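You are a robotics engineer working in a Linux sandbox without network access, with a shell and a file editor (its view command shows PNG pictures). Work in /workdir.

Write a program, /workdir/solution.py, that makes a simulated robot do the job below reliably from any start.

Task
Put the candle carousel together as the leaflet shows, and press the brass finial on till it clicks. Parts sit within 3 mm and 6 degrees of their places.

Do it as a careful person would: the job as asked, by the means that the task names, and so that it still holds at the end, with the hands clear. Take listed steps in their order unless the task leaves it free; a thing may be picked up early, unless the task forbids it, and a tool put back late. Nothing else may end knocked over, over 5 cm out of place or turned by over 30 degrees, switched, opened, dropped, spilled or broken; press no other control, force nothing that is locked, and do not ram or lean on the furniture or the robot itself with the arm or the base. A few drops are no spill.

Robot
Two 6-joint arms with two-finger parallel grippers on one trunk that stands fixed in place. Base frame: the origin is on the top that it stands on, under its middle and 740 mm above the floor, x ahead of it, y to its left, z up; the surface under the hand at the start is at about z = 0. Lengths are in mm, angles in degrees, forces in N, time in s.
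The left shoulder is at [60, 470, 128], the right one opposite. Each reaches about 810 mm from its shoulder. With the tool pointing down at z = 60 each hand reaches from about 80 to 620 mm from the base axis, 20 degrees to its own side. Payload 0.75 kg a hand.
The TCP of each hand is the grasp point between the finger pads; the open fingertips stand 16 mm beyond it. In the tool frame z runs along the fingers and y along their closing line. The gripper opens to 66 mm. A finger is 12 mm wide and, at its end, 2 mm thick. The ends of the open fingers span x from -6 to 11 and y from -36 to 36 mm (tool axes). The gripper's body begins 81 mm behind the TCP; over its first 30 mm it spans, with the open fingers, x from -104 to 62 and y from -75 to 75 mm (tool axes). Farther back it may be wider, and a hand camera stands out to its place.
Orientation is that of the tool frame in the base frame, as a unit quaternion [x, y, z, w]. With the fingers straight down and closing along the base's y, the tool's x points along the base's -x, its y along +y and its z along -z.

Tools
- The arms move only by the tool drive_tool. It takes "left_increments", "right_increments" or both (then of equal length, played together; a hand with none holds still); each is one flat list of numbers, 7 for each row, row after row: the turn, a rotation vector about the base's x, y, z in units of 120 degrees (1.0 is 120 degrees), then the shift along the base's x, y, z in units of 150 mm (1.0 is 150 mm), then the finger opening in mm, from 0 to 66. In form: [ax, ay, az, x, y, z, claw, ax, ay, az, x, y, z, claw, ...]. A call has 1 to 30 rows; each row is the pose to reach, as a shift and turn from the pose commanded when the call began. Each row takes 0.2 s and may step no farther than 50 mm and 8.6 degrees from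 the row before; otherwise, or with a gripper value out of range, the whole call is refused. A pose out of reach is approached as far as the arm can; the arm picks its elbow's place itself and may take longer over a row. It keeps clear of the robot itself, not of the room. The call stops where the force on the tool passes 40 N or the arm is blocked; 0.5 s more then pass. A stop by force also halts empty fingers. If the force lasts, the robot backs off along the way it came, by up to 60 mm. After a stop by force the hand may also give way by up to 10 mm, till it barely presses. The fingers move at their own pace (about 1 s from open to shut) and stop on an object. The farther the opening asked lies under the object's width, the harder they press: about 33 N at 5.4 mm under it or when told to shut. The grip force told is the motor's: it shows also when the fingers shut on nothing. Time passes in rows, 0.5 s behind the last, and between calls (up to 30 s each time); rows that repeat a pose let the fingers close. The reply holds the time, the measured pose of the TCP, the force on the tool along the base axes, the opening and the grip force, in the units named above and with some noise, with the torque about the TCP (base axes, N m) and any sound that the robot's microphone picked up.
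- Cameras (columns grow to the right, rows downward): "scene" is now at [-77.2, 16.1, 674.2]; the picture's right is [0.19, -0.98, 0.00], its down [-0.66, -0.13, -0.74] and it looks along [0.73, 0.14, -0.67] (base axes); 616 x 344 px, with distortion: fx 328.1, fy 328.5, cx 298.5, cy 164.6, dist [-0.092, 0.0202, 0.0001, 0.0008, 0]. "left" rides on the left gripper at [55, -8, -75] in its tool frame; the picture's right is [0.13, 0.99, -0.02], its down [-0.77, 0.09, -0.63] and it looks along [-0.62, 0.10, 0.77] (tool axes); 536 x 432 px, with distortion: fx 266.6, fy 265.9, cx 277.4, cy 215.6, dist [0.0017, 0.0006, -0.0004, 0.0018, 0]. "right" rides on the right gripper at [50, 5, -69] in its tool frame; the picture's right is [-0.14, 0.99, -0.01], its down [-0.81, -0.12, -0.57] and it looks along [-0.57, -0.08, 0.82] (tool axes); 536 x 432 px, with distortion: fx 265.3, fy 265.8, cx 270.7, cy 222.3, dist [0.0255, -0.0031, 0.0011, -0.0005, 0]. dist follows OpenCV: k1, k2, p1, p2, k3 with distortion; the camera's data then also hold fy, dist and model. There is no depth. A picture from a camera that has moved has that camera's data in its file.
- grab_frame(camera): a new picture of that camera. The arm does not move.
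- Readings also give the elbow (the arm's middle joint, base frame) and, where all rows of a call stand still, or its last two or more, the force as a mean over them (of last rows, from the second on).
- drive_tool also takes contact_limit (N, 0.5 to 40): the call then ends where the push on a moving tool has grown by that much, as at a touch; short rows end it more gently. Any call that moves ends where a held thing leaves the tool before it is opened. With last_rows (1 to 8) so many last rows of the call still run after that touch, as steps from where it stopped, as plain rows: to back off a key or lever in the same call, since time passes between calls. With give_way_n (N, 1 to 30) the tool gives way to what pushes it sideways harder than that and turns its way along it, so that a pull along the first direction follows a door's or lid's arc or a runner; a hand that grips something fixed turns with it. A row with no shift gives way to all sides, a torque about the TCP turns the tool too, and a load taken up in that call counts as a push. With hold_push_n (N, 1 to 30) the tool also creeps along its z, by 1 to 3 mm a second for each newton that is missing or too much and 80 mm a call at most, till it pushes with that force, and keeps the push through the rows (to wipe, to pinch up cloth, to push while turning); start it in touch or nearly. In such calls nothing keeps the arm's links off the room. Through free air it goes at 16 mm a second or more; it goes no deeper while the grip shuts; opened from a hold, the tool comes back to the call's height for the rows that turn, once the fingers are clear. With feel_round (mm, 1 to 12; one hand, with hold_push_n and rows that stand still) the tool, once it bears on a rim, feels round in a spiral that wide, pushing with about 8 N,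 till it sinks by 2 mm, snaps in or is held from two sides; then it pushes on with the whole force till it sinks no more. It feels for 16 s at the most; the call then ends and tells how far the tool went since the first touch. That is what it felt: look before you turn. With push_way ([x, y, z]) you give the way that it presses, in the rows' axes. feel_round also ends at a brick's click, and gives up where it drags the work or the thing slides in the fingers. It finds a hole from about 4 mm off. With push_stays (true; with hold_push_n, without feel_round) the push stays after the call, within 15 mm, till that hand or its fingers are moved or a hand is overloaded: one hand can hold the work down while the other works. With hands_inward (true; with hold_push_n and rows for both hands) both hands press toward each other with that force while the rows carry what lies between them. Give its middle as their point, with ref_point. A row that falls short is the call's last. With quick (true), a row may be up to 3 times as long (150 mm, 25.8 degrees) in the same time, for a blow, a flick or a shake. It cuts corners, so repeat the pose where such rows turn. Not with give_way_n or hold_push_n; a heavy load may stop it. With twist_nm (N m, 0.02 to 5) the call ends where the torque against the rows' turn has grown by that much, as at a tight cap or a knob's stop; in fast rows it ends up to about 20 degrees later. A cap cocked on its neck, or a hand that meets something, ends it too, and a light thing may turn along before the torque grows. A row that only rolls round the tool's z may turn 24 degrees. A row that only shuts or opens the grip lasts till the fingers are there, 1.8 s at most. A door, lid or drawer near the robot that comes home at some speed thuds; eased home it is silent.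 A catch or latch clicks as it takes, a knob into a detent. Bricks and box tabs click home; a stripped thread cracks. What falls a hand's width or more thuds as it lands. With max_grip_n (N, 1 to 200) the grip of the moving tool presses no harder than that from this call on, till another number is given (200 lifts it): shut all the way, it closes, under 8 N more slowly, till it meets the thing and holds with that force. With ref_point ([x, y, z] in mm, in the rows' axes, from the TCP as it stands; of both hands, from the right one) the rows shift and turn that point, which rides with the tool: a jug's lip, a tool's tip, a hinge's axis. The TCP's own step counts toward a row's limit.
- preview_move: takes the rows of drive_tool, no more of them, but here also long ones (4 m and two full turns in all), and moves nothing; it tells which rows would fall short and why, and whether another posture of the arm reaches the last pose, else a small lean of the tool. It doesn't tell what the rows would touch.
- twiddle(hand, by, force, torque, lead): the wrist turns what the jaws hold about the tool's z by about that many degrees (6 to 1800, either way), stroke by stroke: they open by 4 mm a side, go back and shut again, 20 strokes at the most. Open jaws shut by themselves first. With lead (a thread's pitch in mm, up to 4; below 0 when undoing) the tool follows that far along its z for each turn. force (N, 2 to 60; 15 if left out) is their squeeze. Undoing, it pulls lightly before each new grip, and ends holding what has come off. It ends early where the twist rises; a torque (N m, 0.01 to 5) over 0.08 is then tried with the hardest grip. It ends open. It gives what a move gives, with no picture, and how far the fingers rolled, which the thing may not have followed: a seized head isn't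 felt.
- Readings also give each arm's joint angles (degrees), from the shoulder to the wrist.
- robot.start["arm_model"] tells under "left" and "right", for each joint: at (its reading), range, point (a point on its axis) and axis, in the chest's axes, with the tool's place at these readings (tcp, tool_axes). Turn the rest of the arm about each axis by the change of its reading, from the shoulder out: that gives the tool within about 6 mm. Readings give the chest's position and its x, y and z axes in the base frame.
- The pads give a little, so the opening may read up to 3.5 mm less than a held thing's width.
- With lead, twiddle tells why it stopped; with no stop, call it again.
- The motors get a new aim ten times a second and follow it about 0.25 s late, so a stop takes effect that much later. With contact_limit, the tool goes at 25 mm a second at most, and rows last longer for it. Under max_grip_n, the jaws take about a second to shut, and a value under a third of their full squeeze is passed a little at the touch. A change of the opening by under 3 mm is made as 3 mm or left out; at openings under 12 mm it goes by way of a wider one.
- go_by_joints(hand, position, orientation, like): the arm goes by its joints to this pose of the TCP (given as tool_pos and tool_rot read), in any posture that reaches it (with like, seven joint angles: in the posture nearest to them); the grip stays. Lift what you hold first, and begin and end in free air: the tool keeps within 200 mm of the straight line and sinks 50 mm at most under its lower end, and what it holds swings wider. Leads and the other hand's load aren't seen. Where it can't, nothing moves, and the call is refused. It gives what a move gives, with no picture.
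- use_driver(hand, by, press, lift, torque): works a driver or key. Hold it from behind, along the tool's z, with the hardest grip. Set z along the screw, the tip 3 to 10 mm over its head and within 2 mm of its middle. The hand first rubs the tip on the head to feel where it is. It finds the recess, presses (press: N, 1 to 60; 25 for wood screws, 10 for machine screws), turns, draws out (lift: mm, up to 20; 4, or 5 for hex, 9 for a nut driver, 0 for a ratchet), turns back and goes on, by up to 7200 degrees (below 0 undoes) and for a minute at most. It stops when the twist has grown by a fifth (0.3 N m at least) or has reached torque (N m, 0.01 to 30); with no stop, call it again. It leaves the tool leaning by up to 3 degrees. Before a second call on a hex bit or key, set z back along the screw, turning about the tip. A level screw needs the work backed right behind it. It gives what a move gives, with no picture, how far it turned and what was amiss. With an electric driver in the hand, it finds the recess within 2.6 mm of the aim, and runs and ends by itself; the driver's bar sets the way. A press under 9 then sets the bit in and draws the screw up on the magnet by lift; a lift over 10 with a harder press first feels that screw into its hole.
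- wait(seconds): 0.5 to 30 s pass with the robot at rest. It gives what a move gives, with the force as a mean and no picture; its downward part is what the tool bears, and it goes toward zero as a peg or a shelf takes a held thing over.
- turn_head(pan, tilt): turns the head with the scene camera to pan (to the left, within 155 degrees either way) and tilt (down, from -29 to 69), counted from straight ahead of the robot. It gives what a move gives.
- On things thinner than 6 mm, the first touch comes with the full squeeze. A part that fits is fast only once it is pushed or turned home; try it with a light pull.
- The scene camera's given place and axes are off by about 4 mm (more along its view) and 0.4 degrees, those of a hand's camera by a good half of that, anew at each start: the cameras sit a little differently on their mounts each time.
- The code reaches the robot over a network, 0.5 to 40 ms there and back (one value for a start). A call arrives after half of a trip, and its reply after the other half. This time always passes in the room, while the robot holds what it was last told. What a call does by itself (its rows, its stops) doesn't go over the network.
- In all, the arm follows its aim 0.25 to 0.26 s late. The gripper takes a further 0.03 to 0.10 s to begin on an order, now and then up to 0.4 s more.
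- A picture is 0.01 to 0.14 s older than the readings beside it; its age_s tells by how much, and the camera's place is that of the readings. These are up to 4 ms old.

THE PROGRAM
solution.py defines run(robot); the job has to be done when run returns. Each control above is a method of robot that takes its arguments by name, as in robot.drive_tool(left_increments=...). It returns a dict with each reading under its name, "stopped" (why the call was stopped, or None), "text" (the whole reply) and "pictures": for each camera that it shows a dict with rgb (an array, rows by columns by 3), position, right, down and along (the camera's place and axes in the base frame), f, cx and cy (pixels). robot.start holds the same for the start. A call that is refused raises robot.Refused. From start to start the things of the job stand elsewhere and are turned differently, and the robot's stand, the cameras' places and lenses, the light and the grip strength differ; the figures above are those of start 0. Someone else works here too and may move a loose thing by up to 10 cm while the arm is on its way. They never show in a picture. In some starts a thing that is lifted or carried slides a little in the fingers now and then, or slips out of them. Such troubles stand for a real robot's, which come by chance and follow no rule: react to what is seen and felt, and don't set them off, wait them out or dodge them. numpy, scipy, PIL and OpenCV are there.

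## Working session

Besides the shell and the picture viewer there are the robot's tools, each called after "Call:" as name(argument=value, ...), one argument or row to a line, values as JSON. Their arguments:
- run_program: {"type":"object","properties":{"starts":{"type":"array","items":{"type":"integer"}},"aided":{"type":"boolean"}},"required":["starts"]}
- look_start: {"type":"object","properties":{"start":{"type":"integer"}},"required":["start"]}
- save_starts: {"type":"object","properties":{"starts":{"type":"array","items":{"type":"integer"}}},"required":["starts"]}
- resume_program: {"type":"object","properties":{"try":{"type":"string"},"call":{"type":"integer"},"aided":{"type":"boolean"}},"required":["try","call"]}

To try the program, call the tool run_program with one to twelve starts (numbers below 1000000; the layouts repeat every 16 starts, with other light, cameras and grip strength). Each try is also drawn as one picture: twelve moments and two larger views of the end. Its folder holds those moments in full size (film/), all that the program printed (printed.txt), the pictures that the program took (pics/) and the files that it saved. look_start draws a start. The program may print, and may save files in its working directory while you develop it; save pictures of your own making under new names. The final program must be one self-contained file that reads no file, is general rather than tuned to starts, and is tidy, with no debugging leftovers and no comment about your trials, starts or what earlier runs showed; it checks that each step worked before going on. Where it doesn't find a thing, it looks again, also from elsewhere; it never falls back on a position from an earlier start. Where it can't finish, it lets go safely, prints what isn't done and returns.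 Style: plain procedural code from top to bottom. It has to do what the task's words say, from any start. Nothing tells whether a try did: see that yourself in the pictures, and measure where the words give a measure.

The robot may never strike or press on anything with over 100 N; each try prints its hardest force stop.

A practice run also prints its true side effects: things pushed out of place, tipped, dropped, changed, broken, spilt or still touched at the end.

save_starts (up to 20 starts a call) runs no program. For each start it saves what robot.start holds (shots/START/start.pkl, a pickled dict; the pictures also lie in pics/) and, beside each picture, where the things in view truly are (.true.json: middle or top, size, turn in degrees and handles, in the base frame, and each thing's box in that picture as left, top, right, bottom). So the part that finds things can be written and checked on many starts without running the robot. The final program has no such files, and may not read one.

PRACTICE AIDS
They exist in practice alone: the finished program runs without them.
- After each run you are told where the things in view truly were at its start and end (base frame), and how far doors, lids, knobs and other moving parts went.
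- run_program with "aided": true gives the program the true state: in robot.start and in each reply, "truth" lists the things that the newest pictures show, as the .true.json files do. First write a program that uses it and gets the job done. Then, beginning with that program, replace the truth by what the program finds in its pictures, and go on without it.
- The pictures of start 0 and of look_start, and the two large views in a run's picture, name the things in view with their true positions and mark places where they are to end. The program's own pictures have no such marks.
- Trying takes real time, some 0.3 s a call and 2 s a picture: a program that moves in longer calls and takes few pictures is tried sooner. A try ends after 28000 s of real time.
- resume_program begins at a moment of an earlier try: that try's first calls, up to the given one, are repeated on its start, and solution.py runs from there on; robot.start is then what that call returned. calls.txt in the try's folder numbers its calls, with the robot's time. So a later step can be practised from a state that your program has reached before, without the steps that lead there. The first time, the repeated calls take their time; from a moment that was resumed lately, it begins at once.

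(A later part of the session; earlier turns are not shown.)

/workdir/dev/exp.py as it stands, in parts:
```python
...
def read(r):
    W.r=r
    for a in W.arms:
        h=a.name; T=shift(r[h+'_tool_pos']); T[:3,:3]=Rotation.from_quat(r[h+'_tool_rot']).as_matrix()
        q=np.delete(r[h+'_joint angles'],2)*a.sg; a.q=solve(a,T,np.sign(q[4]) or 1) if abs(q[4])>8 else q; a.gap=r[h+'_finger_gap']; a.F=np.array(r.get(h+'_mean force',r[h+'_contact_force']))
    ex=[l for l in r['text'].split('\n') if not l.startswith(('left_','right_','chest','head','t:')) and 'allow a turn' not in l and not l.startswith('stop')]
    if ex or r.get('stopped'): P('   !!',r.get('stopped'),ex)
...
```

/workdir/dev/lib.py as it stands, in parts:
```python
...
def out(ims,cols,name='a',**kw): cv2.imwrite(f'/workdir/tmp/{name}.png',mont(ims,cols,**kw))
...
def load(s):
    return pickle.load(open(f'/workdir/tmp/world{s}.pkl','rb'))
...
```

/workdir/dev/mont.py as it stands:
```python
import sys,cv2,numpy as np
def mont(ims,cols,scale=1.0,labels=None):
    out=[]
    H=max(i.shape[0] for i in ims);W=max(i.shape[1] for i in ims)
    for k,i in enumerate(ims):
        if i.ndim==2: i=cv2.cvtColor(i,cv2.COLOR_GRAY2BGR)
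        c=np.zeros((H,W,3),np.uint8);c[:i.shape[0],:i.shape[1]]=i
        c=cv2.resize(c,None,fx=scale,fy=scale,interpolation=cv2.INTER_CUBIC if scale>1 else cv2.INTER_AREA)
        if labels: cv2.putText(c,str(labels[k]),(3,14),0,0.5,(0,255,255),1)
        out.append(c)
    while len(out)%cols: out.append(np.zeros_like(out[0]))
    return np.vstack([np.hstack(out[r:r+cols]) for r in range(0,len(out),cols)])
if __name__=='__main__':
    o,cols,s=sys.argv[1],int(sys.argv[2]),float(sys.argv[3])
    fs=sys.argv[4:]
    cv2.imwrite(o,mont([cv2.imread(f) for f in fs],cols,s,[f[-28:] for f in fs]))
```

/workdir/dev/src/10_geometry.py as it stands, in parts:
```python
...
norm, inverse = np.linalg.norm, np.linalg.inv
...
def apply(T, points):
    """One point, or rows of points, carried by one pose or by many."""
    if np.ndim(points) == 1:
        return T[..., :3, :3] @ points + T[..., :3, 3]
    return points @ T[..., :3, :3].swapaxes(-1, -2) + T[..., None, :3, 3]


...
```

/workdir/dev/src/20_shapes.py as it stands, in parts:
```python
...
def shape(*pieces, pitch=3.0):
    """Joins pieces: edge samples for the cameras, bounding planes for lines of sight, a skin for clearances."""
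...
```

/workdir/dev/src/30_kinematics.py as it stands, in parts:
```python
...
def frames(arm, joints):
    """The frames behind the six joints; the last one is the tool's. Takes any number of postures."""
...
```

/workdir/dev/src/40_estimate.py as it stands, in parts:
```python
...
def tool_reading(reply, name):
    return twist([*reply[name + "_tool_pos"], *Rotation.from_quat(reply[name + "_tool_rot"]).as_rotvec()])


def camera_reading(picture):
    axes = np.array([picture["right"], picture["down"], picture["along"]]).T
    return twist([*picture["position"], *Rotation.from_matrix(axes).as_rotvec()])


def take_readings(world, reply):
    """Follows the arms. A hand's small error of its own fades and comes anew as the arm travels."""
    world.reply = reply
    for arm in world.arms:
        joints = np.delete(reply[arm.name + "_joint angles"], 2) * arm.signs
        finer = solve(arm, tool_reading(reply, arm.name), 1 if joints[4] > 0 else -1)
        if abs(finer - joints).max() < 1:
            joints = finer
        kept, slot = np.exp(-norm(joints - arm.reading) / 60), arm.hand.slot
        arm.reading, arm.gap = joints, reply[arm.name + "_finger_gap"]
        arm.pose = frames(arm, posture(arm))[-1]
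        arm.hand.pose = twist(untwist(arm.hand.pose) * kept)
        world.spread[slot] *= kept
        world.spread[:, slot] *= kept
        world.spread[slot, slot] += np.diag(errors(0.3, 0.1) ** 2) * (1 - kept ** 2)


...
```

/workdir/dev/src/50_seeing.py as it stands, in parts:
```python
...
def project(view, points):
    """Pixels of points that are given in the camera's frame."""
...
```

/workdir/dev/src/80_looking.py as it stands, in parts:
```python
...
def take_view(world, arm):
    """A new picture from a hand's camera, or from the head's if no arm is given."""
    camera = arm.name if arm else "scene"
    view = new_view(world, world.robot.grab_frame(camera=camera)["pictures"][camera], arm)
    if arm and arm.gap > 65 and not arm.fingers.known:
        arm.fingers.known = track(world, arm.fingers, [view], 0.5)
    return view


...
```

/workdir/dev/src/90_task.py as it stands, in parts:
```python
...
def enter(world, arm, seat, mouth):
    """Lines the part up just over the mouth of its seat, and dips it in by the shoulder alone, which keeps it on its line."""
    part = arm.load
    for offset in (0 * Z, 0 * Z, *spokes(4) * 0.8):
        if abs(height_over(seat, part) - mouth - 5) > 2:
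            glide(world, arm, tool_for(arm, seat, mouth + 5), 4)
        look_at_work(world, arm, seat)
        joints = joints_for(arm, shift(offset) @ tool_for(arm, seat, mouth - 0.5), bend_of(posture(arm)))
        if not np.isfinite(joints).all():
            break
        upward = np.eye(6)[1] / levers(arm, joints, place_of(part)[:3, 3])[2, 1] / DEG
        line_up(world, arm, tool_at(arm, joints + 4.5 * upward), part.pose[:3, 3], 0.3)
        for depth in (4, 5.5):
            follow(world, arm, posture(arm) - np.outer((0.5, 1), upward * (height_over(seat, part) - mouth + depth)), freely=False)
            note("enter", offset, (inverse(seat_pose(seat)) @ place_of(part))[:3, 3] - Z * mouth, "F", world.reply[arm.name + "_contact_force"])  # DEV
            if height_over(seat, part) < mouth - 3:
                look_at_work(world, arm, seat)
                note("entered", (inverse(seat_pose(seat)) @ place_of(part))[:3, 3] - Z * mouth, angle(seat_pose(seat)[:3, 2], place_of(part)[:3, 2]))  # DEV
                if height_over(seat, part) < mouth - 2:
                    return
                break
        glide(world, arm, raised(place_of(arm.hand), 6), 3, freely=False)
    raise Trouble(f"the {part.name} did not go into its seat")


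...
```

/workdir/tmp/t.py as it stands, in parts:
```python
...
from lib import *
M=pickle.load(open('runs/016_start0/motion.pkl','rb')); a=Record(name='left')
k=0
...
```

Call:
run_program(
  starts=[0,1,3,5,9,15],
  aided=true,
)

```text
start 0: the program ran to its end; ended at 1081 s after 888 calls; force stops 0; side effects: none; picture: runs/017_start0/film.png
truly, at the start (base frame, mm): carousel base middle [446.0, 33.0, 20.0], turned 76.0 degrees; turned pillar middle [379.0, -348.0, 68.0], turned 94.0 degrees; little candle middle [439.0, -344.0, 40.0], turned 94.0 degrees; turned pillar middle [375.0, -293.0, 68.0], turned 94.0 degrees; little candle middle [435.0, -288.0, 40.0], turned 94.0 degrees; turned pillar middle [371.0, -237.0, 68.0], turned 94.0 degrees; little candle middle [431.0, -233.0, 40.0], turned 94.0 degrees; turned pillar middle [367.0, -182.0, 68.0], turned 94.0 degrees; little candle middle [427.0, -177.0, 40.0], turned -101.0 degrees; spindle turntable middle [553.0, -315.0, 77.0], turned 94.0 degrees; top cross middle [544.0, -195.0, 20.0], turned 94.0 degrees; little fir tree middle [462.0, 463.0, 32.0], turned 28.0 degrees; toadstool middle [418.0, 491.0, 24.0], turned 0.0 degrees; vane hub middle [637.0, 465.0, 7.0], turned -41.0 degrees; carousel vane middle [444.0, 209.0, 26.0], turned 177.0 degrees; carousel vane middle [447.0, 266.0, 26.0], turned 177.0 degrees
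truly, at the end (base frame, mm): carousel base middle [444.0, 35.0, 20.0], turned 74.0 degrees; turned pillar middle [497.0, 65.0, 71.0], turned -7.0 degrees; little candle middle [466.0, 112.0, 57.0], turned -11.0 degrees; turned pillar middle [414.0, 89.0, 71.0], turned -25.0 degrees; little candle middle [367.0, 58.0, 57.0], turned -27.0 degrees; turned pillar middle [474.0, -19.0, 71.0], turned -19.0 degrees; little candle middle [518.0, 63.0, 28.0], turned 1.0 degrees; turned pillar middle [390.0, 5.0, 71.0], turned -131.0 degrees; little candle middle [519.0, 14.0, 57.0], turned 2.0 degrees; spindle turntable middle [443.0, 35.0, 94.0], turned -145.0 degrees; top cross middle [544.0, -195.0, 20.0], turned 94.0 degrees; little fir tree middle [420.0, 19.0, 58.0], turned 155.0 degrees; toadstool middle [467.0, 51.0, 50.0], turned 110.0 degrees; vane hub middle [637.0, 465.0, 7.0], turned -41.0 degrees; carousel vane middle [444.0, 209.0, 26.0], turned 177.0 degrees; carousel vane middle [447.0, 266.0, 26.0], turned 177.0 degrees
not fitted: ['candle', 'cross', 'hub', 'vane', 'vane', 'vane', 'vane', 'vane', 'vane', 'finial']

start 1: the program ran to its end; ended at 1002 s after 803 calls; force stops 0; side effects: carousel candle3 is still touched; picture: runs/017_start1/film.png
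truly, at the start (base frame, mm): carousel base middle [453.0, 30.0, 15.0], turned 81.0 degrees; turned pillar middle [344.0, -333.0, 69.0], turned 83.0 degrees; little candle middle [411.0, -341.0, 38.0], turned 83.0 degrees; turned pillar middle [351.0, -270.0, 69.0], turned 83.0 degrees; little candle middle [419.0, -279.0, 38.0], turned 83.0 degrees; turned pillar middle [359.0, -208.0, 69.0], turned 83.0 degrees; little candle middle [426.0, -216.0, 38.0], turned 83.0 degrees; turned pillar middle [367.0, -146.0, 69.0], turned 140.0 degrees; little candle middle [410.0, -165.0, 38.0], turned -119.0 degrees; spindle turntable middle [543.0, -334.0, 80.0], turned 83.0 degrees; top cross middle [560.0, -199.0, 15.0], turned 83.0 degrees; little fir tree middle [646.0, 407.0, 37.0], turned -32.0 degrees; toadstool middle [525.0, 482.0, 20.0], turned -12.0 degrees; vane hub middle [416.0, 503.0, 1.0], turned 15.0 degrees; carousel vane middle [460.0, 183.0, 22.0], turned -177.0 degrees; carousel vane middle [471.0, 268.0, 22.0], turned -178.0 degrees
truly, at the end (base frame, mm): carousel base middle [453.0, 30.0, 15.0], turned 81.0 degrees; turned pillar middle [412.0, 86.0, 72.0], turned -9.0 degrees; little candle middle [364.0, 45.0, 57.0], turned -140.0 degrees; turned pillar middle [494.0, -27.0, 72.0], turned -29.0 degrees; little candle middle [438.0, -60.0, 57.0], turned -4.0 degrees; turned pillar middle [397.0, -11.0, 72.0], turned -37.0 degrees; little candle middle [468.0, 118.0, 57.0], turned -91.0 degrees; turned pillar middle [509.0, 70.0, 72.0], turned 143.0 degrees; little candle middle [617.0, 348.0, 131.0], turned 26.0 degrees; spindle turntable middle [453.0, 30.0, 99.0], turned -136.0 degrees; top cross middle [560.0, -199.0, 15.0], turned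 83.0 degrees; little fir tree middle [430.0, 7.0, 58.0], turned -16.0 degrees; toadstool middle [476.0, 51.0, 49.0], turned 121.0 degrees; vane hub middle [416.0, 503.0, 1.0], turned 15.0 degrees; carousel vane middle [460.0, 183.0, 22.0], turned -177.0 degrees; carousel vane middle [471.0, 268.0, 22.0], turned -178.0 degrees
not fitted: ['toadstool', 'candle', 'cross', 'hub', 'vane', 'vane', 'vane', 'vane', 'vane', 'vane', 'finial']

start 3: the program ran to its end; ended at 1523 s after 1161 calls; force stops 0; side effects: none; picture: runs/017_start3/film.png
truly, at the start (base frame, mm): carousel base middle [442.0, -65.0, 15.0], turned 75.0 degrees; turned pillar middle [324.0, -430.0, 67.0], turned 83.0 degrees; little candle middle [390.0, -437.0, 37.0], turned 83.0 degrees; turned pillar middle [331.0, -369.0, 67.0], turned 83.0 degrees; little candle middle [397.0, -376.0, 37.0], turned 83.0 degrees; turned pillar middle [338.0, -308.0, 67.0], turned 83.0 degrees; little candle middle [404.0, -315.0, 37.0], turned 83.0 degrees; turned pillar middle [345.0, -247.0, 67.0], turned -177.0 degrees; little candle middle [391.0, -255.0, 37.0], turned 119.0 degrees; spindle turntable middle [520.0, -430.0, 78.0], turned 83.0 degrees; top cross middle [535.0, -297.0, 15.0], turned 83.0 degrees; little fir tree middle [580.0, 291.0, 36.0], turned -41.0 degrees; toadstool middle [417.0, 312.0, 28.0], turned -68.0 degrees; vane hub middle [512.0, 401.0, 0.0], turned -139.0 degrees; carousel vane middle [426.0, 112.0, 22.0], turned -32.0 degrees; carousel vane middle [439.0, 174.0, 21.0], turned 169.0 degrees
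truly, at the end (base frame, mm): carousel base middle [442.0, -65.0, 15.0], turned 75.0 degrees; turned pillar middle [383.0, -99.0, 70.0], turned -118.0 degrees; little candle middle [418.0, -151.0, 55.0], turned 4.0 degrees; turned pillar middle [476.0, -125.0, 70.0], turned -146.0 degrees; little candle middle [357.0, -42.0, 55.0], turned -164.0 degrees; turned pillar middle [408.0, -6.0, 70.0], turned -142.0 degrees; little candle middle [465.0, 19.0, 55.0], turned -34.0 degrees; turned pillar middle [501.0, -31.0, 70.0], turned -175.0 degrees; little candle middle [527.0, -89.0, 55.0], turned -49.0 degrees; spindle turntable middle [442.0, -66.0, 96.0], turned 30.0 degrees; top cross middle [442.0, -66.0, 128.0], turned -15.0 degrees; little fir tree middle [415.0, -82.0, 57.0], turned 24.0 degrees; toadstool middle [470.0, -50.0, 48.0], turned 90.0 degrees; vane hub middle [442.0, -65.0, 155.0], turned 179.0 degrees; carousel vane middle [427.0, 111.0, 22.0], turned -32.0 degrees; carousel vane middle [409.0, -6.0, 161.0], turned 119.0 degrees
not fitted: ['vane', 'vane', 'vane', 'vane', 'finial']

start 5: the program ran to its end; ended at 257 s after 206 calls; force stops 0; side effects: carousel fir is still touched; picture: runs/017_start5/film.png
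truly, at the start (base frame, mm): carousel base middle [416.0, -99.0, 18.0], turned 84.0 degrees; turned pillar middle [326.0, -457.0, 70.0], turned 86.0 degrees; little candle middle [392.0, -462.0, 40.0], turned 86.0 degrees; turned pillar middle [331.0, -397.0, 70.0], turned 86.0 degrees; little candle middle [396.0, -401.0, 40.0], turned 86.0 degrees; turned pillar middle [335.0, -336.0, 70.0], turned 86.0 degrees; little candle middle [400.0, -341.0, 40.0], turned 86.0 degrees; turned pillar middle [339.0, -276.0, 70.0], turned 48.0 degrees; little candle middle [385.0, -274.0, 40.0], turned -90.0 degrees; spindle turntable middle [519.0, -449.0, 81.0], turned 86.0 degrees; top cross middle [529.0, -318.0, 18.0], turned 86.0 degrees; little fir tree middle [471.0, 231.0, 39.0], turned -5.0 degrees; toadstool middle [447.0, 354.0, 23.0], turned -176.0 degrees; vane hub middle [574.0, 353.0, 4.0], turned -64.0 degrees; carousel vane middle [419.0, 66.0, 25.0], turned 173.0 degrees; carousel vane middle [426.0, 128.0, 25.0], turned 174.0 degrees
truly, at the end (base frame, mm): carousel base middle [490.0, -103.0, 18.0], turned 83.0 degrees; turned pillar middle [326.0, -457.0, 70.0], turned 86.0 degrees; little candle middle [392.0, -462.0, 40.0], turned 86.0 degrees; turned pillar middle [331.0, -397.0, 70.0], turned 86.0 degrees; little candle middle [396.0, -401.0, 40.0], turned 86.0 degrees; turned pillar middle [335.0, -336.0, 70.0], turned 86.0 degrees; little candle middle [400.0, -341.0, 40.0], turned 86.0 degrees; turned pillar middle [339.0, -276.0, 70.0], turned 48.0 degrees; little candle middle [385.0, -274.0, 40.0], turned -90.0 degrees; spindle turntable middle [491.0, -103.0, 99.0], turned 36.0 degrees; top cross middle [529.0, -318.0, 18.0], turned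 86.0 degrees; little fir tree middle [470.0, 230.0, 83.0], turned -5.0 degrees; toadstool middle [466.0, -121.0, 51.0], turned 173.0 degrees; vane hub middle [574.0, 353.0, 4.0], turned -64.0 degrees; carousel vane middle [419.0, 66.0, 25.0], turned 173.0 degrees; carousel vane middle [426.0, 128.0, 25.0], turned 174.0 degrees
not fitted: ['tree', 'pillar', 'pillar', 'pillar', 'pillar', 'candle', 'candle', 'candle', 'candle', 'cross', 'hub', 'vane', 'vane', 'vane', 'vane', 'vane', 'vane', 'finial']

start 9: the program ran to its end; ended at 1199 s after 1016 calls; force stops 0; side effects: none; picture: runs/017_start9/film.png
truly, at the start (base frame, mm): carousel base middle [391.0, 91.0, 15.0], turned 93.0 degrees; turned pillar middle [375.0, -296.0, 65.0], turned 91.0 degrees; little candle middle [438.0, -294.0, 36.0], turned 91.0 degrees; turned pillar middle [374.0, -237.0, 65.0], turned 91.0 degrees; little candle middle [437.0, -236.0, 36.0], turned 91.0 degrees; turned pillar middle [372.0, -178.0, 65.0], turned 91.0 degrees; little candle middle [436.0, -177.0, 36.0], turned 91.0 degrees; turned pillar middle [371.0, -120.0, 65.0], turned 91.0 degrees; little candle middle [435.0, -118.0, 36.0], turned 89.0 degrees; spindle turntable middle [560.0, -270.0, 75.0], turned 91.0 degrees; top cross middle [557.0, -143.0, 15.0], turned 91.0 degrees; little fir tree middle [506.0, 532.0, 27.0], turned 176.0 degrees; toadstool middle [550.0, 539.0, 19.0], turned -165.0 degrees; vane hub middle [277.0, 522.0, 1.0], turned -21.0 degrees; carousel vane middle [373.0, 260.0, 21.0], turned -177.0 degrees; carousel vane middle [370.0, 320.0, 21.0], turned -177.0 degrees
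truly, at the end (base frame, mm): carousel base middle [391.0, 91.0, 15.0], turned 93.0 degrees; turned pillar middle [343.0, 134.0, 68.0], turned 18.0 degrees; little candle middle [307.0, 87.0, 53.0], turned 1.0 degrees; turned pillar middle [440.0, 48.0, 68.0], turned -16.0 degrees; little candle middle [396.0, 8.0, 53.0], turned 123.0 degrees; turned pillar middle [348.0, 43.0, 68.0], turned -133.0 degrees; turned pillar middle [435.0, 140.0, 68.0], turned 6.0 degrees; little candle middle [387.0, 175.0, 53.0], turned 15.0 degrees; spindle turntable middle [391.0, 91.0, 93.0], turned 41.0 degrees; top cross middle [391.0, 90.0, 123.0], turned 93.0 degrees; toadstool middle [369.0, 72.0, 46.0], turned -115.0 degrees; vane hub middle [391.0, 92.0, 148.0], turned -63.0 degrees; carousel vane middle [426.0, 146.0, 157.0], turned 57.0 degrees; carousel vane middle [356.0, 37.0, 157.0], turned -123.0 degrees; carousel vane middle [362.0, 149.0, 157.0], turned 117.0 degrees; carousel vane middle [420.0, 34.0, 157.0], turned -63.0 degrees
not fitted: []

start 15: the program ran to its end; ended at 376 s after 305 calls; force stops 0; side effects: carousel fir is still touched; picture: runs/017_start15/film.png
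truly, at the start (base frame, mm): carousel base middle [462.0, -2.0, 16.0], turned 106.0 degrees; turned pillar middle [346.0, -344.0, 64.0], turned 86.0 degrees; little candle middle [406.0, -349.0, 36.0], turned 86.0 degrees; turned pillar middle [350.0, -289.0, 64.0], turned 86.0 degrees; little candle middle [410.0, -293.0, 36.0], turned 86.0 degrees; turned pillar middle [354.0, -234.0, 64.0], turned 86.0 degrees; little candle middle [414.0, -238.0, 36.0], turned 86.0 degrees; turned pillar middle [358.0, -178.0, 64.0], turned -28.0 degrees; little candle middle [400.0, -185.0, 36.0], turned -45.0 degrees; spindle turntable middle [523.0, -337.0, 73.0], turned 86.0 degrees; top cross middle [532.0, -217.0, 16.0], turned 86.0 degrees; little fir tree middle [440.0, 455.0, 28.0], turned 107.0 degrees; toadstool middle [383.0, 467.0, 20.0], turned 73.0 degrees; vane hub middle [511.0, 470.0, 3.0], turned -85.0 degrees; carousel vane middle [453.0, 205.0, 22.0], turned -179.0 degrees; carousel vane middle [452.0, 262.0, 22.0], turned -179.0 degrees
truly, at the end (base frame, mm): carousel base middle [462.0, -2.0, 16.0], turned 106.0 degrees; turned pillar middle [346.0, -344.0, 64.0], turned 86.0 degrees; little candle middle [406.0, -349.0, 36.0], turned 86.0 degrees; turned pillar middle [350.0, -289.0, 64.0], turned 86.0 degrees; little candle middle [410.0, -293.0, 36.0], turned 86.0 degrees; turned pillar middle [354.0, -234.0, 64.0], turned 86.0 degrees; little candle middle [414.0, -238.0, 36.0], turned 86.0 degrees; turned pillar middle [358.0, -178.0, 64.0], turned -28.0 degrees; little candle middle [400.0, -185.0, 36.0], turned -45.0 degrees; spindle turntable middle [462.0, -2.0, 90.0], turned -150.0 degrees; top cross middle [532.0, -217.0, 16.0],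 turned 86.0 degrees; little fir tree middle [415.0, 344.0, 91.0], turned -172.0 degrees; toadstool middle [487.0, 13.0, 46.0], turned 84.0 degrees; vane hub middle [511.0, 470.0, 3.0], turned -85.0 degrees; carousel vane middle [453.0, 205.0, 22.0], turned -179.0 degrees; carousel vane middle [452.0, 262.0, 22.0], turned -179.0 degrees
not fitted: ['tree', 'pillar', 'pillar', 'pillar', 'pillar', 'candle', 'candle', 'candle', 'candle', 'cross', 'hub', 'vane', 'vane', 'vane', 'vane', 'vane', 'vane', 'finial']
```

View /workdir/runs/017_start9/film.png

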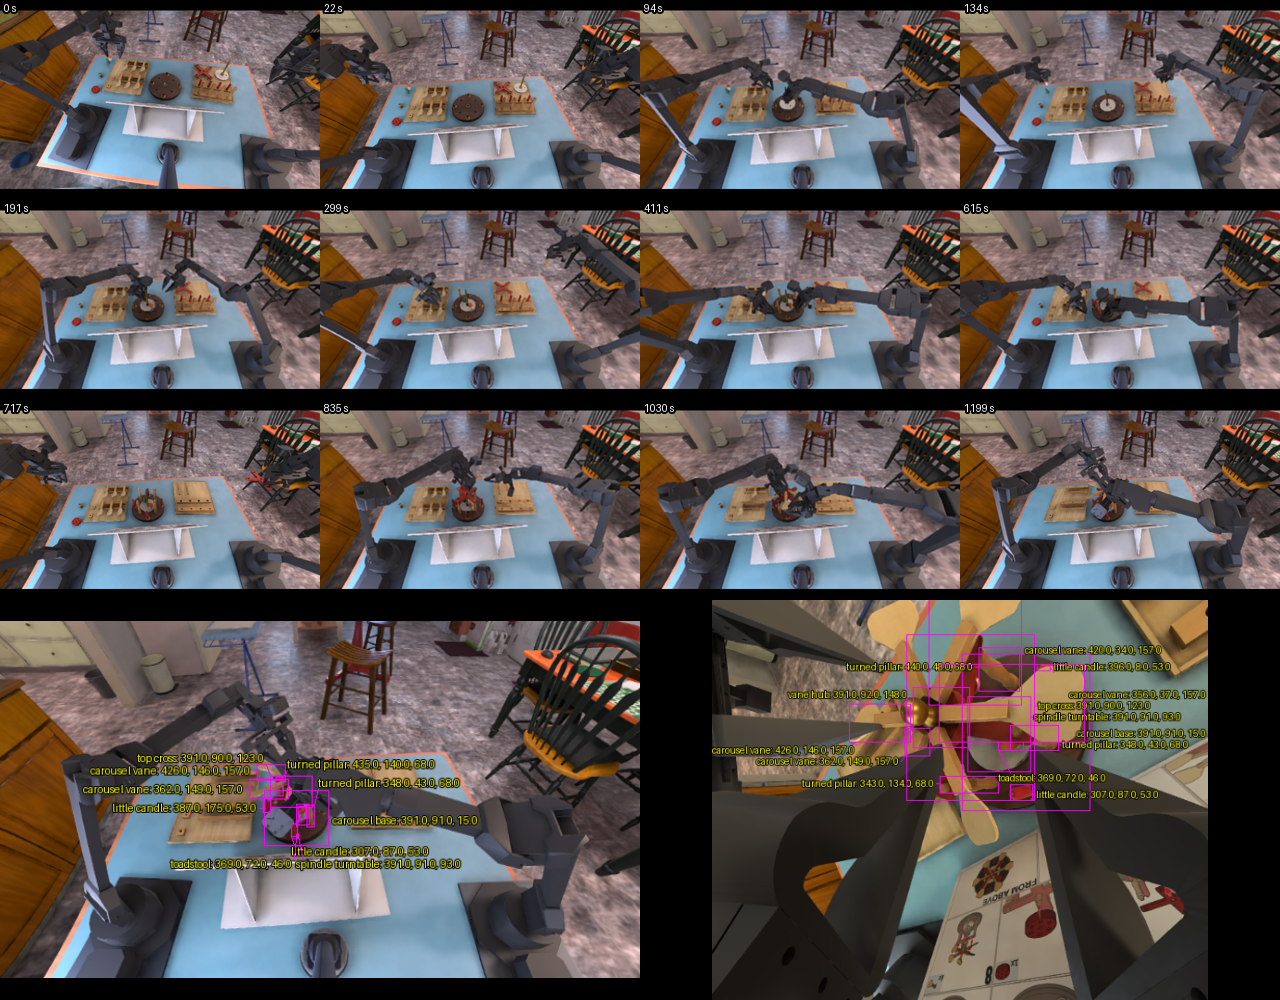

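```bash
cd /workdir; for s in 0 1 3 5 9 15; do echo "--- $s"; grep "TROUBLE\|text" runs/017_start$s/log.txt | cut -c1-200; grep "=== step" runs/017_start$s/log.txt | tail -1; done
```

```text
--- 0
#218 TROUBLE the right arm refused a move: it found no way there; nothing moved
#434   text ['the right forearm leant on something, up to 6 N']
#646 TROUBLE the candle did not go into its seat
#771 TROUBLE the candle is not where it was put
#852 TROUBLE no grip reaches the candle
#863 TROUBLE no grip reaches the candle
#874 TROUBLE no grip reaches the candle
#888 TROUBLE no grip reaches the candle
#874 === step 30 t 1059.70 real 1860 cpu 173 size 92.78 seated 10 unknown []
--- 1
#734 TROUBLE the left arm refused a move: it found no way there; nothing moved
#774 TROUBLE the left arm refused a move: it found no way there; nothing moved
#789 TROUBLE the left arm refused a move: it found no way there; nothing moved
#794 TROUBLE the left arm refused a move: it found no way there; nothing moved
#797 TROUBLE the left arm refused a move: it found no way there; nothing moved
#800 TROUBLE the left arm refused a move: it found no way there; nothing moved
#803 TROUBLE the left arm refused a move: it found no way there; nothing moved
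#800 === step 38 t 1000.50 real 1580 cpu 195 size 104.71 seated 9 unknown ['toadstool']
--- 3
#158 TROUBLE the left arm refused a move: it found no way there; nothing moved
#529 TROUBLE the right arm refused a move: it found no way there; nothing moved
#902 TROUBLE the base is not where it was
#972 TROUBLE the base is not where it was
#1033 TROUBLE the base is not where it was
#1087 TROUBLE the base is not where it was
#1161 TROUBLE the base is not where it was
#1152 === step 41 t 1506.20 real 2228 cpu 306 size 102.47 seated 15 unknown ['vane', 'vane']
--- 5
#71 TROUBLE the base is not where it was
#135 TROUBLE the left arm refused a move: it found no way there; nothing moved
#193 TROUBLE the left arm refused a move: it found no way there; nothing moved
#197 TROUBLE the left arm refused a move: it found no way there; nothing moved
#200 TROUBLE the left arm refused a move: it found no way there; nothing moved
#203 TROUBLE the left arm refused a move: it found no way there; nothing moved
#206 TROUBLE the left arm refused a move: it found no way there; nothing moved
#203 === step 12 t 256.40 real 475 cpu 82 size 101.34 seated 2 unknown []
--- 9
#181 TROUBLE the left arm refused a move: it found no way there; nothing moved
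#364 TROUBLE the other hand finds no place to watch from
#421 TROUBLE the other hand finds no place to watch from
#596 TROUBLE the base is not where it was
#658 TROUBLE the left arm refused a move: it found no way there; nothing moved
#1009   text ['heard: snap']
#1016 === step 49 t 1199.20 real 1881 cpu 169 size 97.91 seated 20 unknown []
--- 15
#205   text ['the left forearm leant on something, up to 11 N']
#206   text ['the left forearm leant on something, up to 13 N']
#209   text ['the left forearm leant on something, up to 14 N']
#210   text ['the left forearm leant on something, up to 14 N']
#211   text ['the left forearm leant on something, up to 15 N']
#212   text ['the left forearm leant on something, up to 15 N']
#213   text ['the left forearm leant on something, up to 17 N']
#214   text ['the left forearm leant on something, up to 17 N']
#215   text ['the left forearm leant on something, up to 17 N', 'hardest press of base, trunk or arm so far: 31 N']
#216   text ['the left forearm leant on something, up to 20 N', 'hardest press of base, trunk or arm so far: 35 N']
#217   text ['the left forearm leant on something, up to 19 N', 'hardest press of base, trunk or arm so far: 35 N']
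#218   text ['the left forearm leant on something, up to 19 N', 'hardest press of base, trunk or arm so far: 35 N']
#219   text ['the left forearm leant on something, up to 19 N', 'hardest press of base, trunk or arm so far: 35 N']
#220   text ['the left forearm leant on something, up to 21 N', 'hardest press of base, trunk or arm so far: 40 N']
#221   text ['the left forearm leant on something, up to 22 N', 'hardest press of base, trunk or arm so far: 44 N']
#222   text ['the left forearm leant on something, up to 24 N', 'hardest press of base, trunk or arm so far: 47 N']
#223   text ['the left upper arm leant on something, up to 24 N', 'hardest press of base, trunk or arm so far: 47 N', 'stops so far: 1', 'stopped in row 4 (left hand): the arm was blocked (upper arm o
#223 TROUBLE the left arm stopped short: stopped in row 4 (left hand): the arm was blocked (upper arm on something outside); the commanded pose is now the measured one
#224   text ['the left upper arm leant on something, up to 16 N', 'hardest press of base, trunk or arm so far: 47 N', 'stops so far: 1']
#225   text ['hardest press of base, trunk or arm so far: 47 N', 'stops so far: 1']
#226   text ['hardest press of base, trunk or arm so far: 47 N', 'stops so far: 1']
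#227   text ['hardest press of base, trunk or arm so far: 47 N', 'stops so far: 1']
#228   text ['hardest press of base, trunk or arm so far: 47 N', 'stops so far: 1']
#230   text ['hardest press of base, trunk or arm so far: 47 N', 'stops so far: 1']
#232   text ['hardest press of base, trunk or arm so far: 47 N', 'stops so far: 1']
#234   text ['hardest press of base, trunk or arm so far: 47 N', 'stops so far: 1']
#236   text ['hardest press of base, trunk or arm so far: 47 N', 'stops so far: 1']
#239   text ['hardest press of base, trunk or arm so far: 47 N', 'stops so far: 1']
#241   text ['hardest press of base, trunk or arm so far: 47 N', 'stops so far: 1']
#244   text ['hardest press of base, trunk or arm so far: 47 N', 'stops so far: 1']
#245   text ['hardest press of base, trunk or arm so far: 47 N', 'stops so far: 1']
#248   text ['hardest press of base, trunk or arm so far: 47 N', 'stops so far: 1']
#249   text ['the left forearm leant on something, up to 15 N', 'hardest press of base, trunk or arm so far: 47 N', 'stops so far: 1']
#250   text ['the left forearm leant on something, up to 13 N', 'hardest press of base, trunk or arm so far: 47 N', 'stops so far: 1']
#251   text ['the left forearm leant on something, up to 8 N', 'hardest press of base, trunk or arm so far: 47 N', 'stops so far: 1']
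#252   text ['the left forearm leant on something, up to 7 N', 'hardest press of base, trunk or arm so far: 47 N', 'stops so far: 1']
#253   text ['the left forearm leant on something, up to 10 N', 'hardest press of base, trunk or arm so far: 47 N', 'stops so far: 1']
#254   text ['the left forearm leant on something, up to 10 N', 'hardest press of base, trunk or arm so far: 47 N', 'stops so far: 1']
#255   text ['hardest press of base, trunk or arm so far: 47 N', 'stops so far: 1']
#256   text ['hardest press of base, trunk or arm so far: 47 N', 'stops so far: 1']
#257   text ['the left forearm leant on something, up to 11 N', 'hardest press of base, trunk or arm so far: 47 N', 'stops so far: 1']
#259 TROUBLE the tree is not seen in the hand
#260   text ['the left forearm leant on something, up to 11 N', 'hardest press of base, trunk or arm so far: 47 N', 'stops so far: 1']
#261   text ['hardest press of base, trunk or arm so far: 47 N', 'stops so far: 1']
#262   text ['hardest press of base, trunk or arm so far: 47 N', 'stops so far: 1']
#264   text ['hardest press of base, trunk or arm so far: 47 N', 'stops so far: 1']
#266   text ['hardest press of base, trunk or arm so far: 47 N', 'stops so far: 1']
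#268   text ['hardest press of base, trunk or arm so far: 47 N', 'stops so far: 1']
#270   text ['hardest press of base, trunk or arm so far: 47 N', 'stops so far: 1']
#271   text ['hardest press of base, trunk or arm so far: 47 N', 'stops so far: 1']
#274   text ['hardest press of base, trunk or arm so far: 47 N', 'stops so far: 1']
#276 TROUBLE the left arm refused a move: it found no way there; nothing moved
#277   text ['hardest press of base, trunk or arm so far: 47 N', 'stops so far: 1']
#278   text ['hardest press of base, trunk or arm so far: 47 N', 'stops so far: 1']
#279   text ['hardest press of base, trunk or arm so far: 47 N', 'stops so far: 1']
#280   text ['hardest press of base, trunk or arm so far: 47 N', 'stops so far: 1']
#282   text ['hardest press of base, trunk or arm so far: 47 N', 'stops so far: 1']
#284   text ['hardest press of base, trunk or arm so far: 47 N', 'stops so far: 1']
#286   text ['hardest press of base, trunk or arm so far: 47 N', 'stops so far: 1']
#288   text ['hardest press of base, trunk or arm so far: 47 N', 'stops so far: 1']
#289   text ['hardest press of base, trunk or arm so far: 47 N', 'stops so far: 1']
#290   text ['hardest press of base, trunk or arm so far: 47 N', 'stops so far: 1']
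#293   text ['hardest press of base, trunk or arm so far: 47 N', 'stops so far: 1']
#294   text ['hardest press of base, trunk or arm so far: 47 N', 'stops so far: 1']
#295 TROUBLE the left arm refused a move: it found no way there; nothing moved
#297   text ['hardest press of base, trunk or arm so far: 47 N', 'stops so far: 1']
#299 TROUBLE the left arm refused a move: it found no way there; nothing moved
#302 TROUBLE the left arm refused a move: it found no way there; nothing moved
#305 TROUBLE the left arm refused a move: it found no way there; nothing moved
#302 === step 14 t 375.10 real 639 cpu 86 size 92.75 seated 2 unknown []
```

```bash
cd /workdir; ls runs/017_start15 runs/017_start15/film; ls runs/017_start15/pics | tail -30 | tr '\n' ' '; cat > dev/rl.py <<'E'
import pickle,glob
def replies(run):
    f=open(glob.glob(f'/workdir/runs/{run}')[0]+'/replies.pkl','rb'); R=[None]
    while True:
        try: R.append(pickle.load(f))
        except EOFError: return R
E
python3 - <<'E'
exec(open('/workdir/dev/lib.py').read()); from rl import *
for run in ('017_start15','017_start0','016_start0'):
    R=replies(run)
    for i,e in enumerate(R):
        if e and isinstance(e[2],dict) and 'leant' in e[2].get('text',''):
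            h='left' if 'left' in [l for l in e[2]['text'].split('\n') if 'leant' in l][0] else 'right'
            print(run,i,h,np.delete(e[2][h+'_joint angles'],2),e[2][h+'_elbow'],e[2][h+'_tool_pos'],e[2][h+'_contact_force'],[l[9:] for l in e[2]['text'].split('\n') if 'leant' in l])
E
grep "find leaflet" runs/017_start*/log.txt
```

```text
runs/017_start15:
calls.txt
film
film.png
log.txt
motion.pkl
pics
printed.txt
replies.pkl
snaps.pkl
solution.py

runs/017_start15/film:
00_0s.png
01_17s.png
02_25s.png
03_75s.png
04_100s.png
05_127s.png
06_151s.png
07_188s.png
08_236s.png
09_286s.png
10_328s.png
11_376s.png
289_left.json 289_left.png 290_right.json 290_right.png 294_scene.json 294_scene.png 296_left.json 296_left.png 298_right.json 298_right.png 300_right.json 300_right.png 303_left.json 303_left.png 304_left.json 304_left.png 306_right.json 306_right.png 313_scene.json 313_scene.png 315_right.json 315_right.png 317_left.json 317_left.png 319_left.json 319_left.png 323_left.json 323_left.png 324_left.json 324_left.png 017_start15 205 left [ 63.8  49.   45.2 -38.8  72.9  79.8] [177.0, 232.0, 280.1] [437.9, -26.4, 104.6] [-7.1, 14.5, -1.1] ['forearm leant on something, up to 11 N']
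017_start15 206 left [ 63.8  49.1  47.2 -39.3  71.9  81. ] [177.0, 232.1, 278.9] [437.1, -23.5, 93.5] [-6.6, 14.8, 0.2] ['forearm leant on something, up to 13 N']
017_start15 209 left [ 63.8  49.2  46.  -38.9  72.   80.9] [176.9, 230.9, 278.9] [437.8, -27.3, 98.5] [-8.0, 15.2, 1.0] ['forearm leant on something, up to 14 N']
017_start15 210 left [ 63.8  49.3  46.3 -38.9  72.   81.4] [178.0, 230.9, 279.1] [437.2, -26.3, 96.5] [-2.0, 4.6, 3.2] ['forearm leant on something, up to 14 N']
017_start15 211 left [ 63.8  49.3  46.3 -38.8  71.9  81. ] [178.0, 230.9, 279.1] [437.1, -26.6, 96.4] [-1.7, 3.2, 3.8] ['forearm leant on something, up to 15 N']
017_start15 212 left [ 63.8  49.3  46.3 -38.8  71.8  80.6] [178.0, 230.9, 279.1] [437.2, -27.3, 96.3] [-2.0, 2.9, 3.9] ['forearm leant on something, up to 15 N']
017_start15 213 left [ 63.8  49.4  45.8 -38.7  72.3  80.5] [177.9, 231.0, 278.1] [437.2, -26.8, 97.5] [-9.7, 20.0, 0.4] ['forearm leant on something, up to 17 N']
017_start15 214 left [ 63.8  49.5  45.5 -38.6  72.5  79.9] [177.9, 231.0, 278.1] [437.5, -27.0, 98.6] [-9.3, 18.2, 1.1] ['forearm leant on something, up to 17 N']
017_start15 215 left [ 63.8  49.5  45.4 -38.6  72.3  79.9] [177.9, 231.0, 278.1] [437.4, -28.1, 98.6] [-7.7, 15.2, 2.3] ['forearm leant on something, up to 17 N']
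017_start15 216 left [ 63.8  49.5  46.3 -38.6  72.3  80.8] [177.9, 231.0, 278.1] [436.1, -25.3, 93.0] [-4.4, 8.8, 2.7] ['forearm leant on something, up to 20 N']
017_start15 217 left [ 63.8  49.5  46.  -39.   72.5  81.2] [177.9, 230.8, 277.1] [437.6, -25.1, 95.3] [-9.1, 17.2, 0.9] ['forearm leant on something, up to 19 N']
017_start15 218 left [ 63.8  49.5  45.6 -38.7  72.5  80.7] [177.9, 230.8, 277.1] [437.4, -26.7, 97.6] [-11.2, 20.7, 1.1] ['forearm leant on something, up to 19 N']
017_start15 219 left [ 63.8  49.6  45.4 -38.7  72.8  80.6] [178.0, 230.0, 277.1] [437.2, -26.2, 97.7] [-9.1, 20.6, 2.3] ['forearm leant on something, up to 19 N']
017_start15 220 left [ 63.8  49.8  43.9 -38.6  73.5  80.9] [178.1, 230.0, 276.2] [438.3, -28.3, 104.2] [-11.3, 25.9, 1.4] ['forearm leant on something, up to 21 N']
017_start15 221 left [ 63.8  49.9  43.9 -38.6  73.8  80.2] [178.1, 230.0, 276.2] [437.8, -27.4, 103.3] [-5.8, 11.9, 4.9] ['forearm leant on something, up to 22 N']
017_start15 222 left [ 63.8  50.   43.3 -38.6  74.4  80.3] [177.8, 229.0, 275.0] [438.0, -26.8, 104.9] [-14.4, 29.3, 2.3] ['forearm leant on something, up to 24 N']
017_start15 223 left [ 63.7  49.7  40.9 -38.1  75.7  79.4] [178.0, 229.9, 277.0] [439.5, -28.7, 120.2] [-5.2, 10.6, -1.2] ['upper arm leant on something, up to 24 N']
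017_start15 224 left [ 65.   35.1  57.4 -39.5  73.5  82.5] [153.1, 269.0, 339.0] [412.0, 3.6, 176.2] [4.7, -9.6, 0.9] ['upper arm leant on something, up to 16 N']
017_start15 249 left [ 69.3  45.7  68.2 -69.8  59.4 103.7] [151.1, 230.0, 294.9] [422.8, -33.7, 77.6] [-4.8, 10.0, 3.2] ['forearm leant on something, up to 15 N']
017_start15 250 left [ 68.8  44.7  68.3 -69.9  59.2 103.9] [151.9, 234.1, 299.1] [427.4, -31.6, 87.6] [3.4, -8.4, -2.1] ['forearm leant on something, up to 13 N']
017_start15 251 left [ 68.8  45.6  68.4 -69.7  59.2 104. ] [152.1, 231.1, 296.1] [426.6, -30.7, 77.4] [0.1, -0.4, 3.9] ['forearm leant on something, up to 8 N']
017_start15 252 left [ 68.8  44.8  68.4 -69.5  59.3 103.5] [152.0, 233.9, 299.1] [426.3, -30.7, 85.5] [1.8, -3.0, -3.1] ['forearm leant on something, up to 7 N']
017_start15 253 left [ 68.8  45.7  68.3 -70.   59.3 103.5] [152.9, 230.9, 295.0] [426.9, -31.0, 77.4] [-3.3, 10.6, 4.7] ['forearm leant on something, up to 10 N']
017_start15 254 left [ 68.8  44.9  68.3 -69.2  59.5 103.4] [152.1, 232.9, 298.0] [426.2, -30.2, 83.9] [0.7, -1.3, -4.4] ['forearm leant on something, up to 10 N']
017_start15 257 left [ 68.8  45.8  68.5 -70.5  58.9 103.8] [153.1, 230.9, 294.1] [427.5, -31.6, 76.3] [-1.4, 3.2, 6.7] ['forearm leant on something, up to 11 N']
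017_start15 260 left [ 70.4  27.9  79.7 -66.8  62.8  97.1] [125.0, 287.9, 365.0] [396.8, 12.1, 180.4] [3.6, -7.5, -1.3] ['forearm leant on something, up to 11 N']
017_start0 434 right [ 63.2  52.   47.2 -46.2  43.4  65.2] [183.0, -226.1, 265.8] [463.0, 107.6, 100.0] [0.5, 1.8, 2.7] [' forearm leant on something, up to 6 N']
016_start0 175 left [ 73.8  40.3  44.2 -26.   95.4  84.8] [126.9, 240.0, 317.8] [293.7, -20.6, 167.7] [-2.9, 12.0, -4.4] ['upper arm leant on something, up to 5 N']
runs/017_start0/log.txt:#7 find leaflet [205.  24.  88.] 0.28 0.93 390 0.92
runs/017_start1/log.txt:#7 find leaflet [197.  36.  88.] 0.35 0.93 368 0.93
runs/017_start15/log.txt:#7 find leaflet [207.  23.  84.] 0.32 0.79 390 0.79
runs/017_start3/log.txt:#7 find leaflet [186. -38.  87.] 0.26 0.80 386 0.78
runs/017_start5/log.txt:#7 find leaflet [191. -79.  86.] 0.37 0.89 386 0.89
runs/017_start9/log.txt:#7 find leaflet [163.  56.  85.] 0.24 0.82 378 0.79
```

```bash
cd /workdir; cat > tmp/t_links.py <<'E'
exec(open('/workdir/dev/lib.py').read()); from rl import *
def boxedges(xs,ys,zs):
    c=np.array(list(product(xs,ys,zs)),float); return [(c[i],c[j]) for i in range(8) for j in range(i) if bin(i^j).count('1')==1]
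B=[(1,(-12,12),(-22,22),(0,290)),(1,(-14,79),(-50,50),(280,320)),(1,(-20,20),(-54,54),(0,50)),(2,(-20,20),(-54,54),(-18,48)),(2,(-12,12),(-22,22),(48,150)),(2,(-48,22),(-22,22),(150,200)),(2,(-20,20),(-28,28),(200,318))]
ims=[]
for run,ts in (('017_start9',(191,411,615,835,1030,1199)),):
    R=replies(run); pic=[e[2]['pictures']['scene'] for e in R[1:] if e[0]=='grab_frame' and 'scene' in e[2]['pictures']][0]
    for t in ts:
        f=glob.glob(f'runs/{run}/film/*_{t}s.png')[0]; im=cv2.imread(f); k0=im.shape[1]/616
        e=min([e for e in R[1:] if isinstance(e[2],dict) and 'left_joint angles' in e[2]],key=lambda e:abs(e[2]['t']-t))[2]
        k=2.4; im=cv2.resize(im,None,fx=k/k0,fy=k/k0,interpolation=cv2.INTER_CUBIC); im=(255*(im/255.)**.6).astype(np.uint8)
        for name,sg in (("left", (-1, 1, 1, -1, 1, -1)), ("right", (1,) * 6)):
            ch=frames(Record(name=name),np.delete(e[name+'_joint angles'],2)*sg)
            for j,*b in B:
                for a,c in boxedges(*b):
                    p=(project(Record(picture=pic),apply(inverse(camera_reading(pic))@ch[j],np.linspace(a,c,6)))+.5)*k-.5
                    cv2.polylines(im,[(p*16).astype(np.int32)],False,(0,255,0),1,cv2.LINE_AA,4)
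        ims+=[im[200:680,0:640],im[200:680,830:1470]]; print(e['t'])
out([ims[i] for i in (0,1,2,3,6,11)],2)
E
python3 tmp/t_links.py
```

```text
191.2
411.3
614.8
835.2
1029.9
1199.2
```

View /workdir/tmp/a.png

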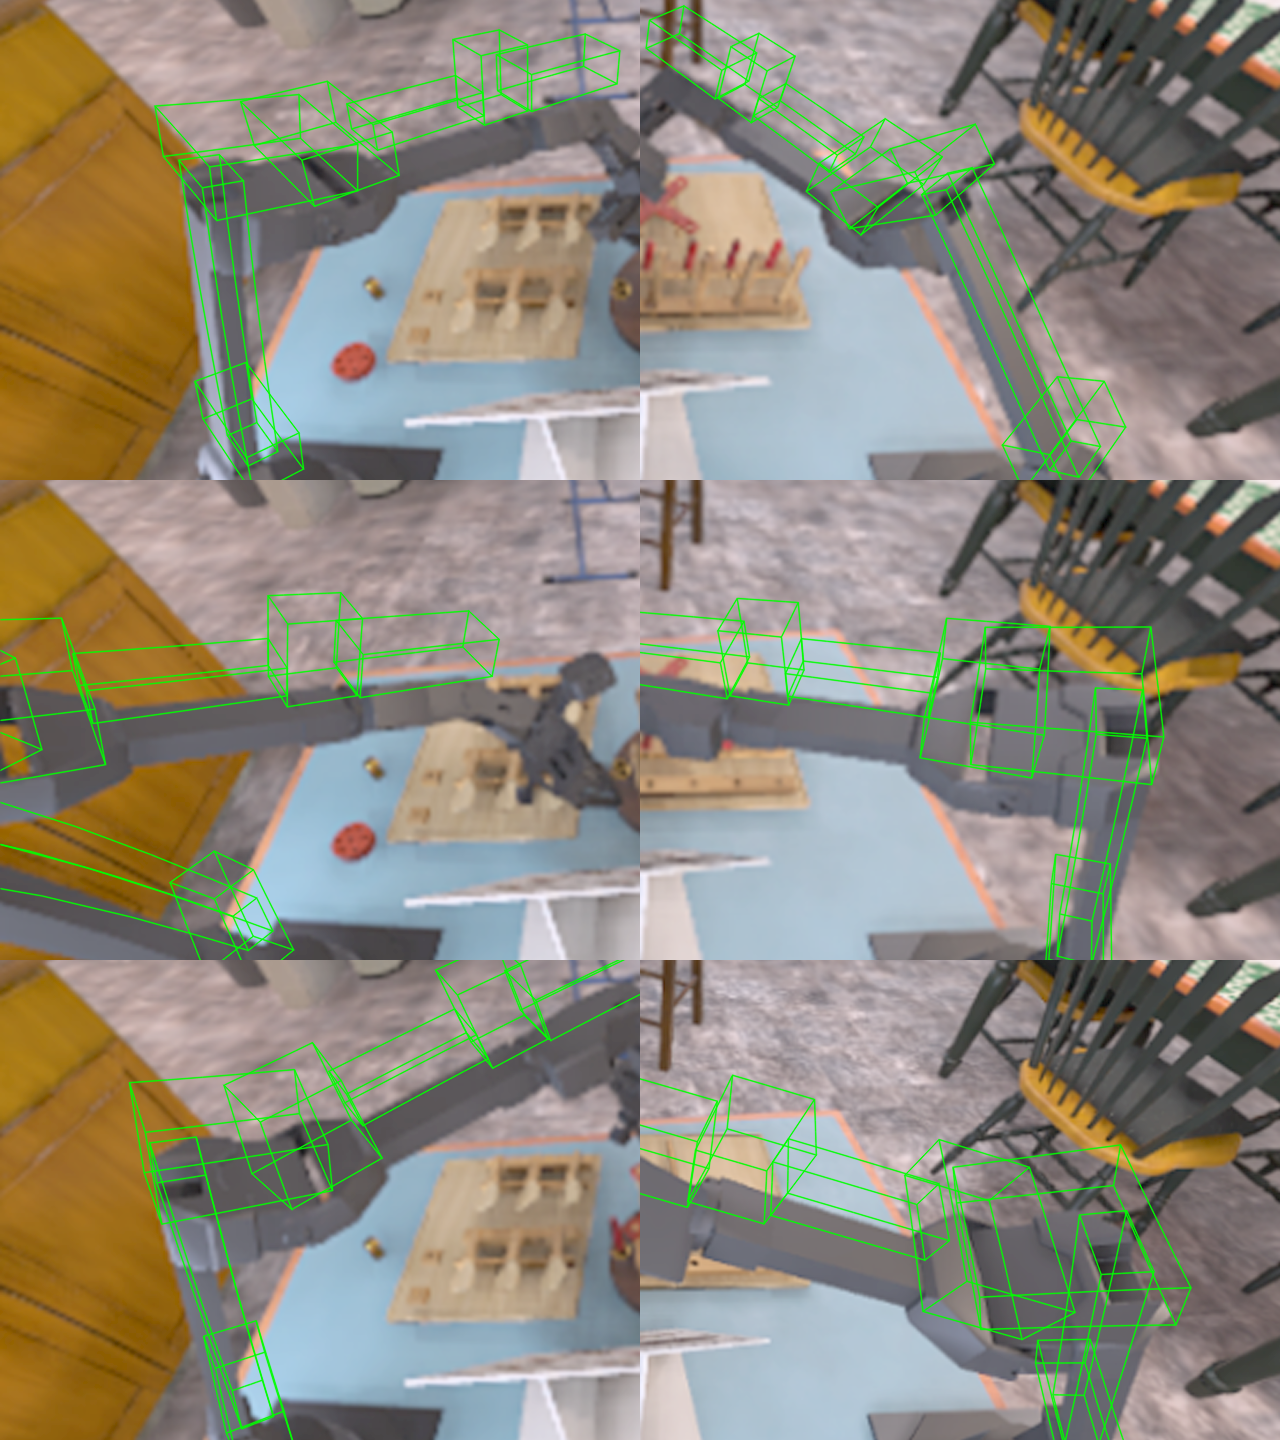

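```bash
cd /workdir; python3 -c "
import cv2;print(cv2.imread('runs/017_start9/film/04_191s.png').shape)"; sed -i 's/im=cv2.imread(f);/im=cv2.imread(f)[-344:];/' tmp/t_links.py; sed -i 's/for i in (0,1,2,3,6,11)/for i in (0,3,6,11)/' tmp/t_links.py; python3 tmp/t_links.py >/dev/null
```

```text
(400, 640, 3)
```

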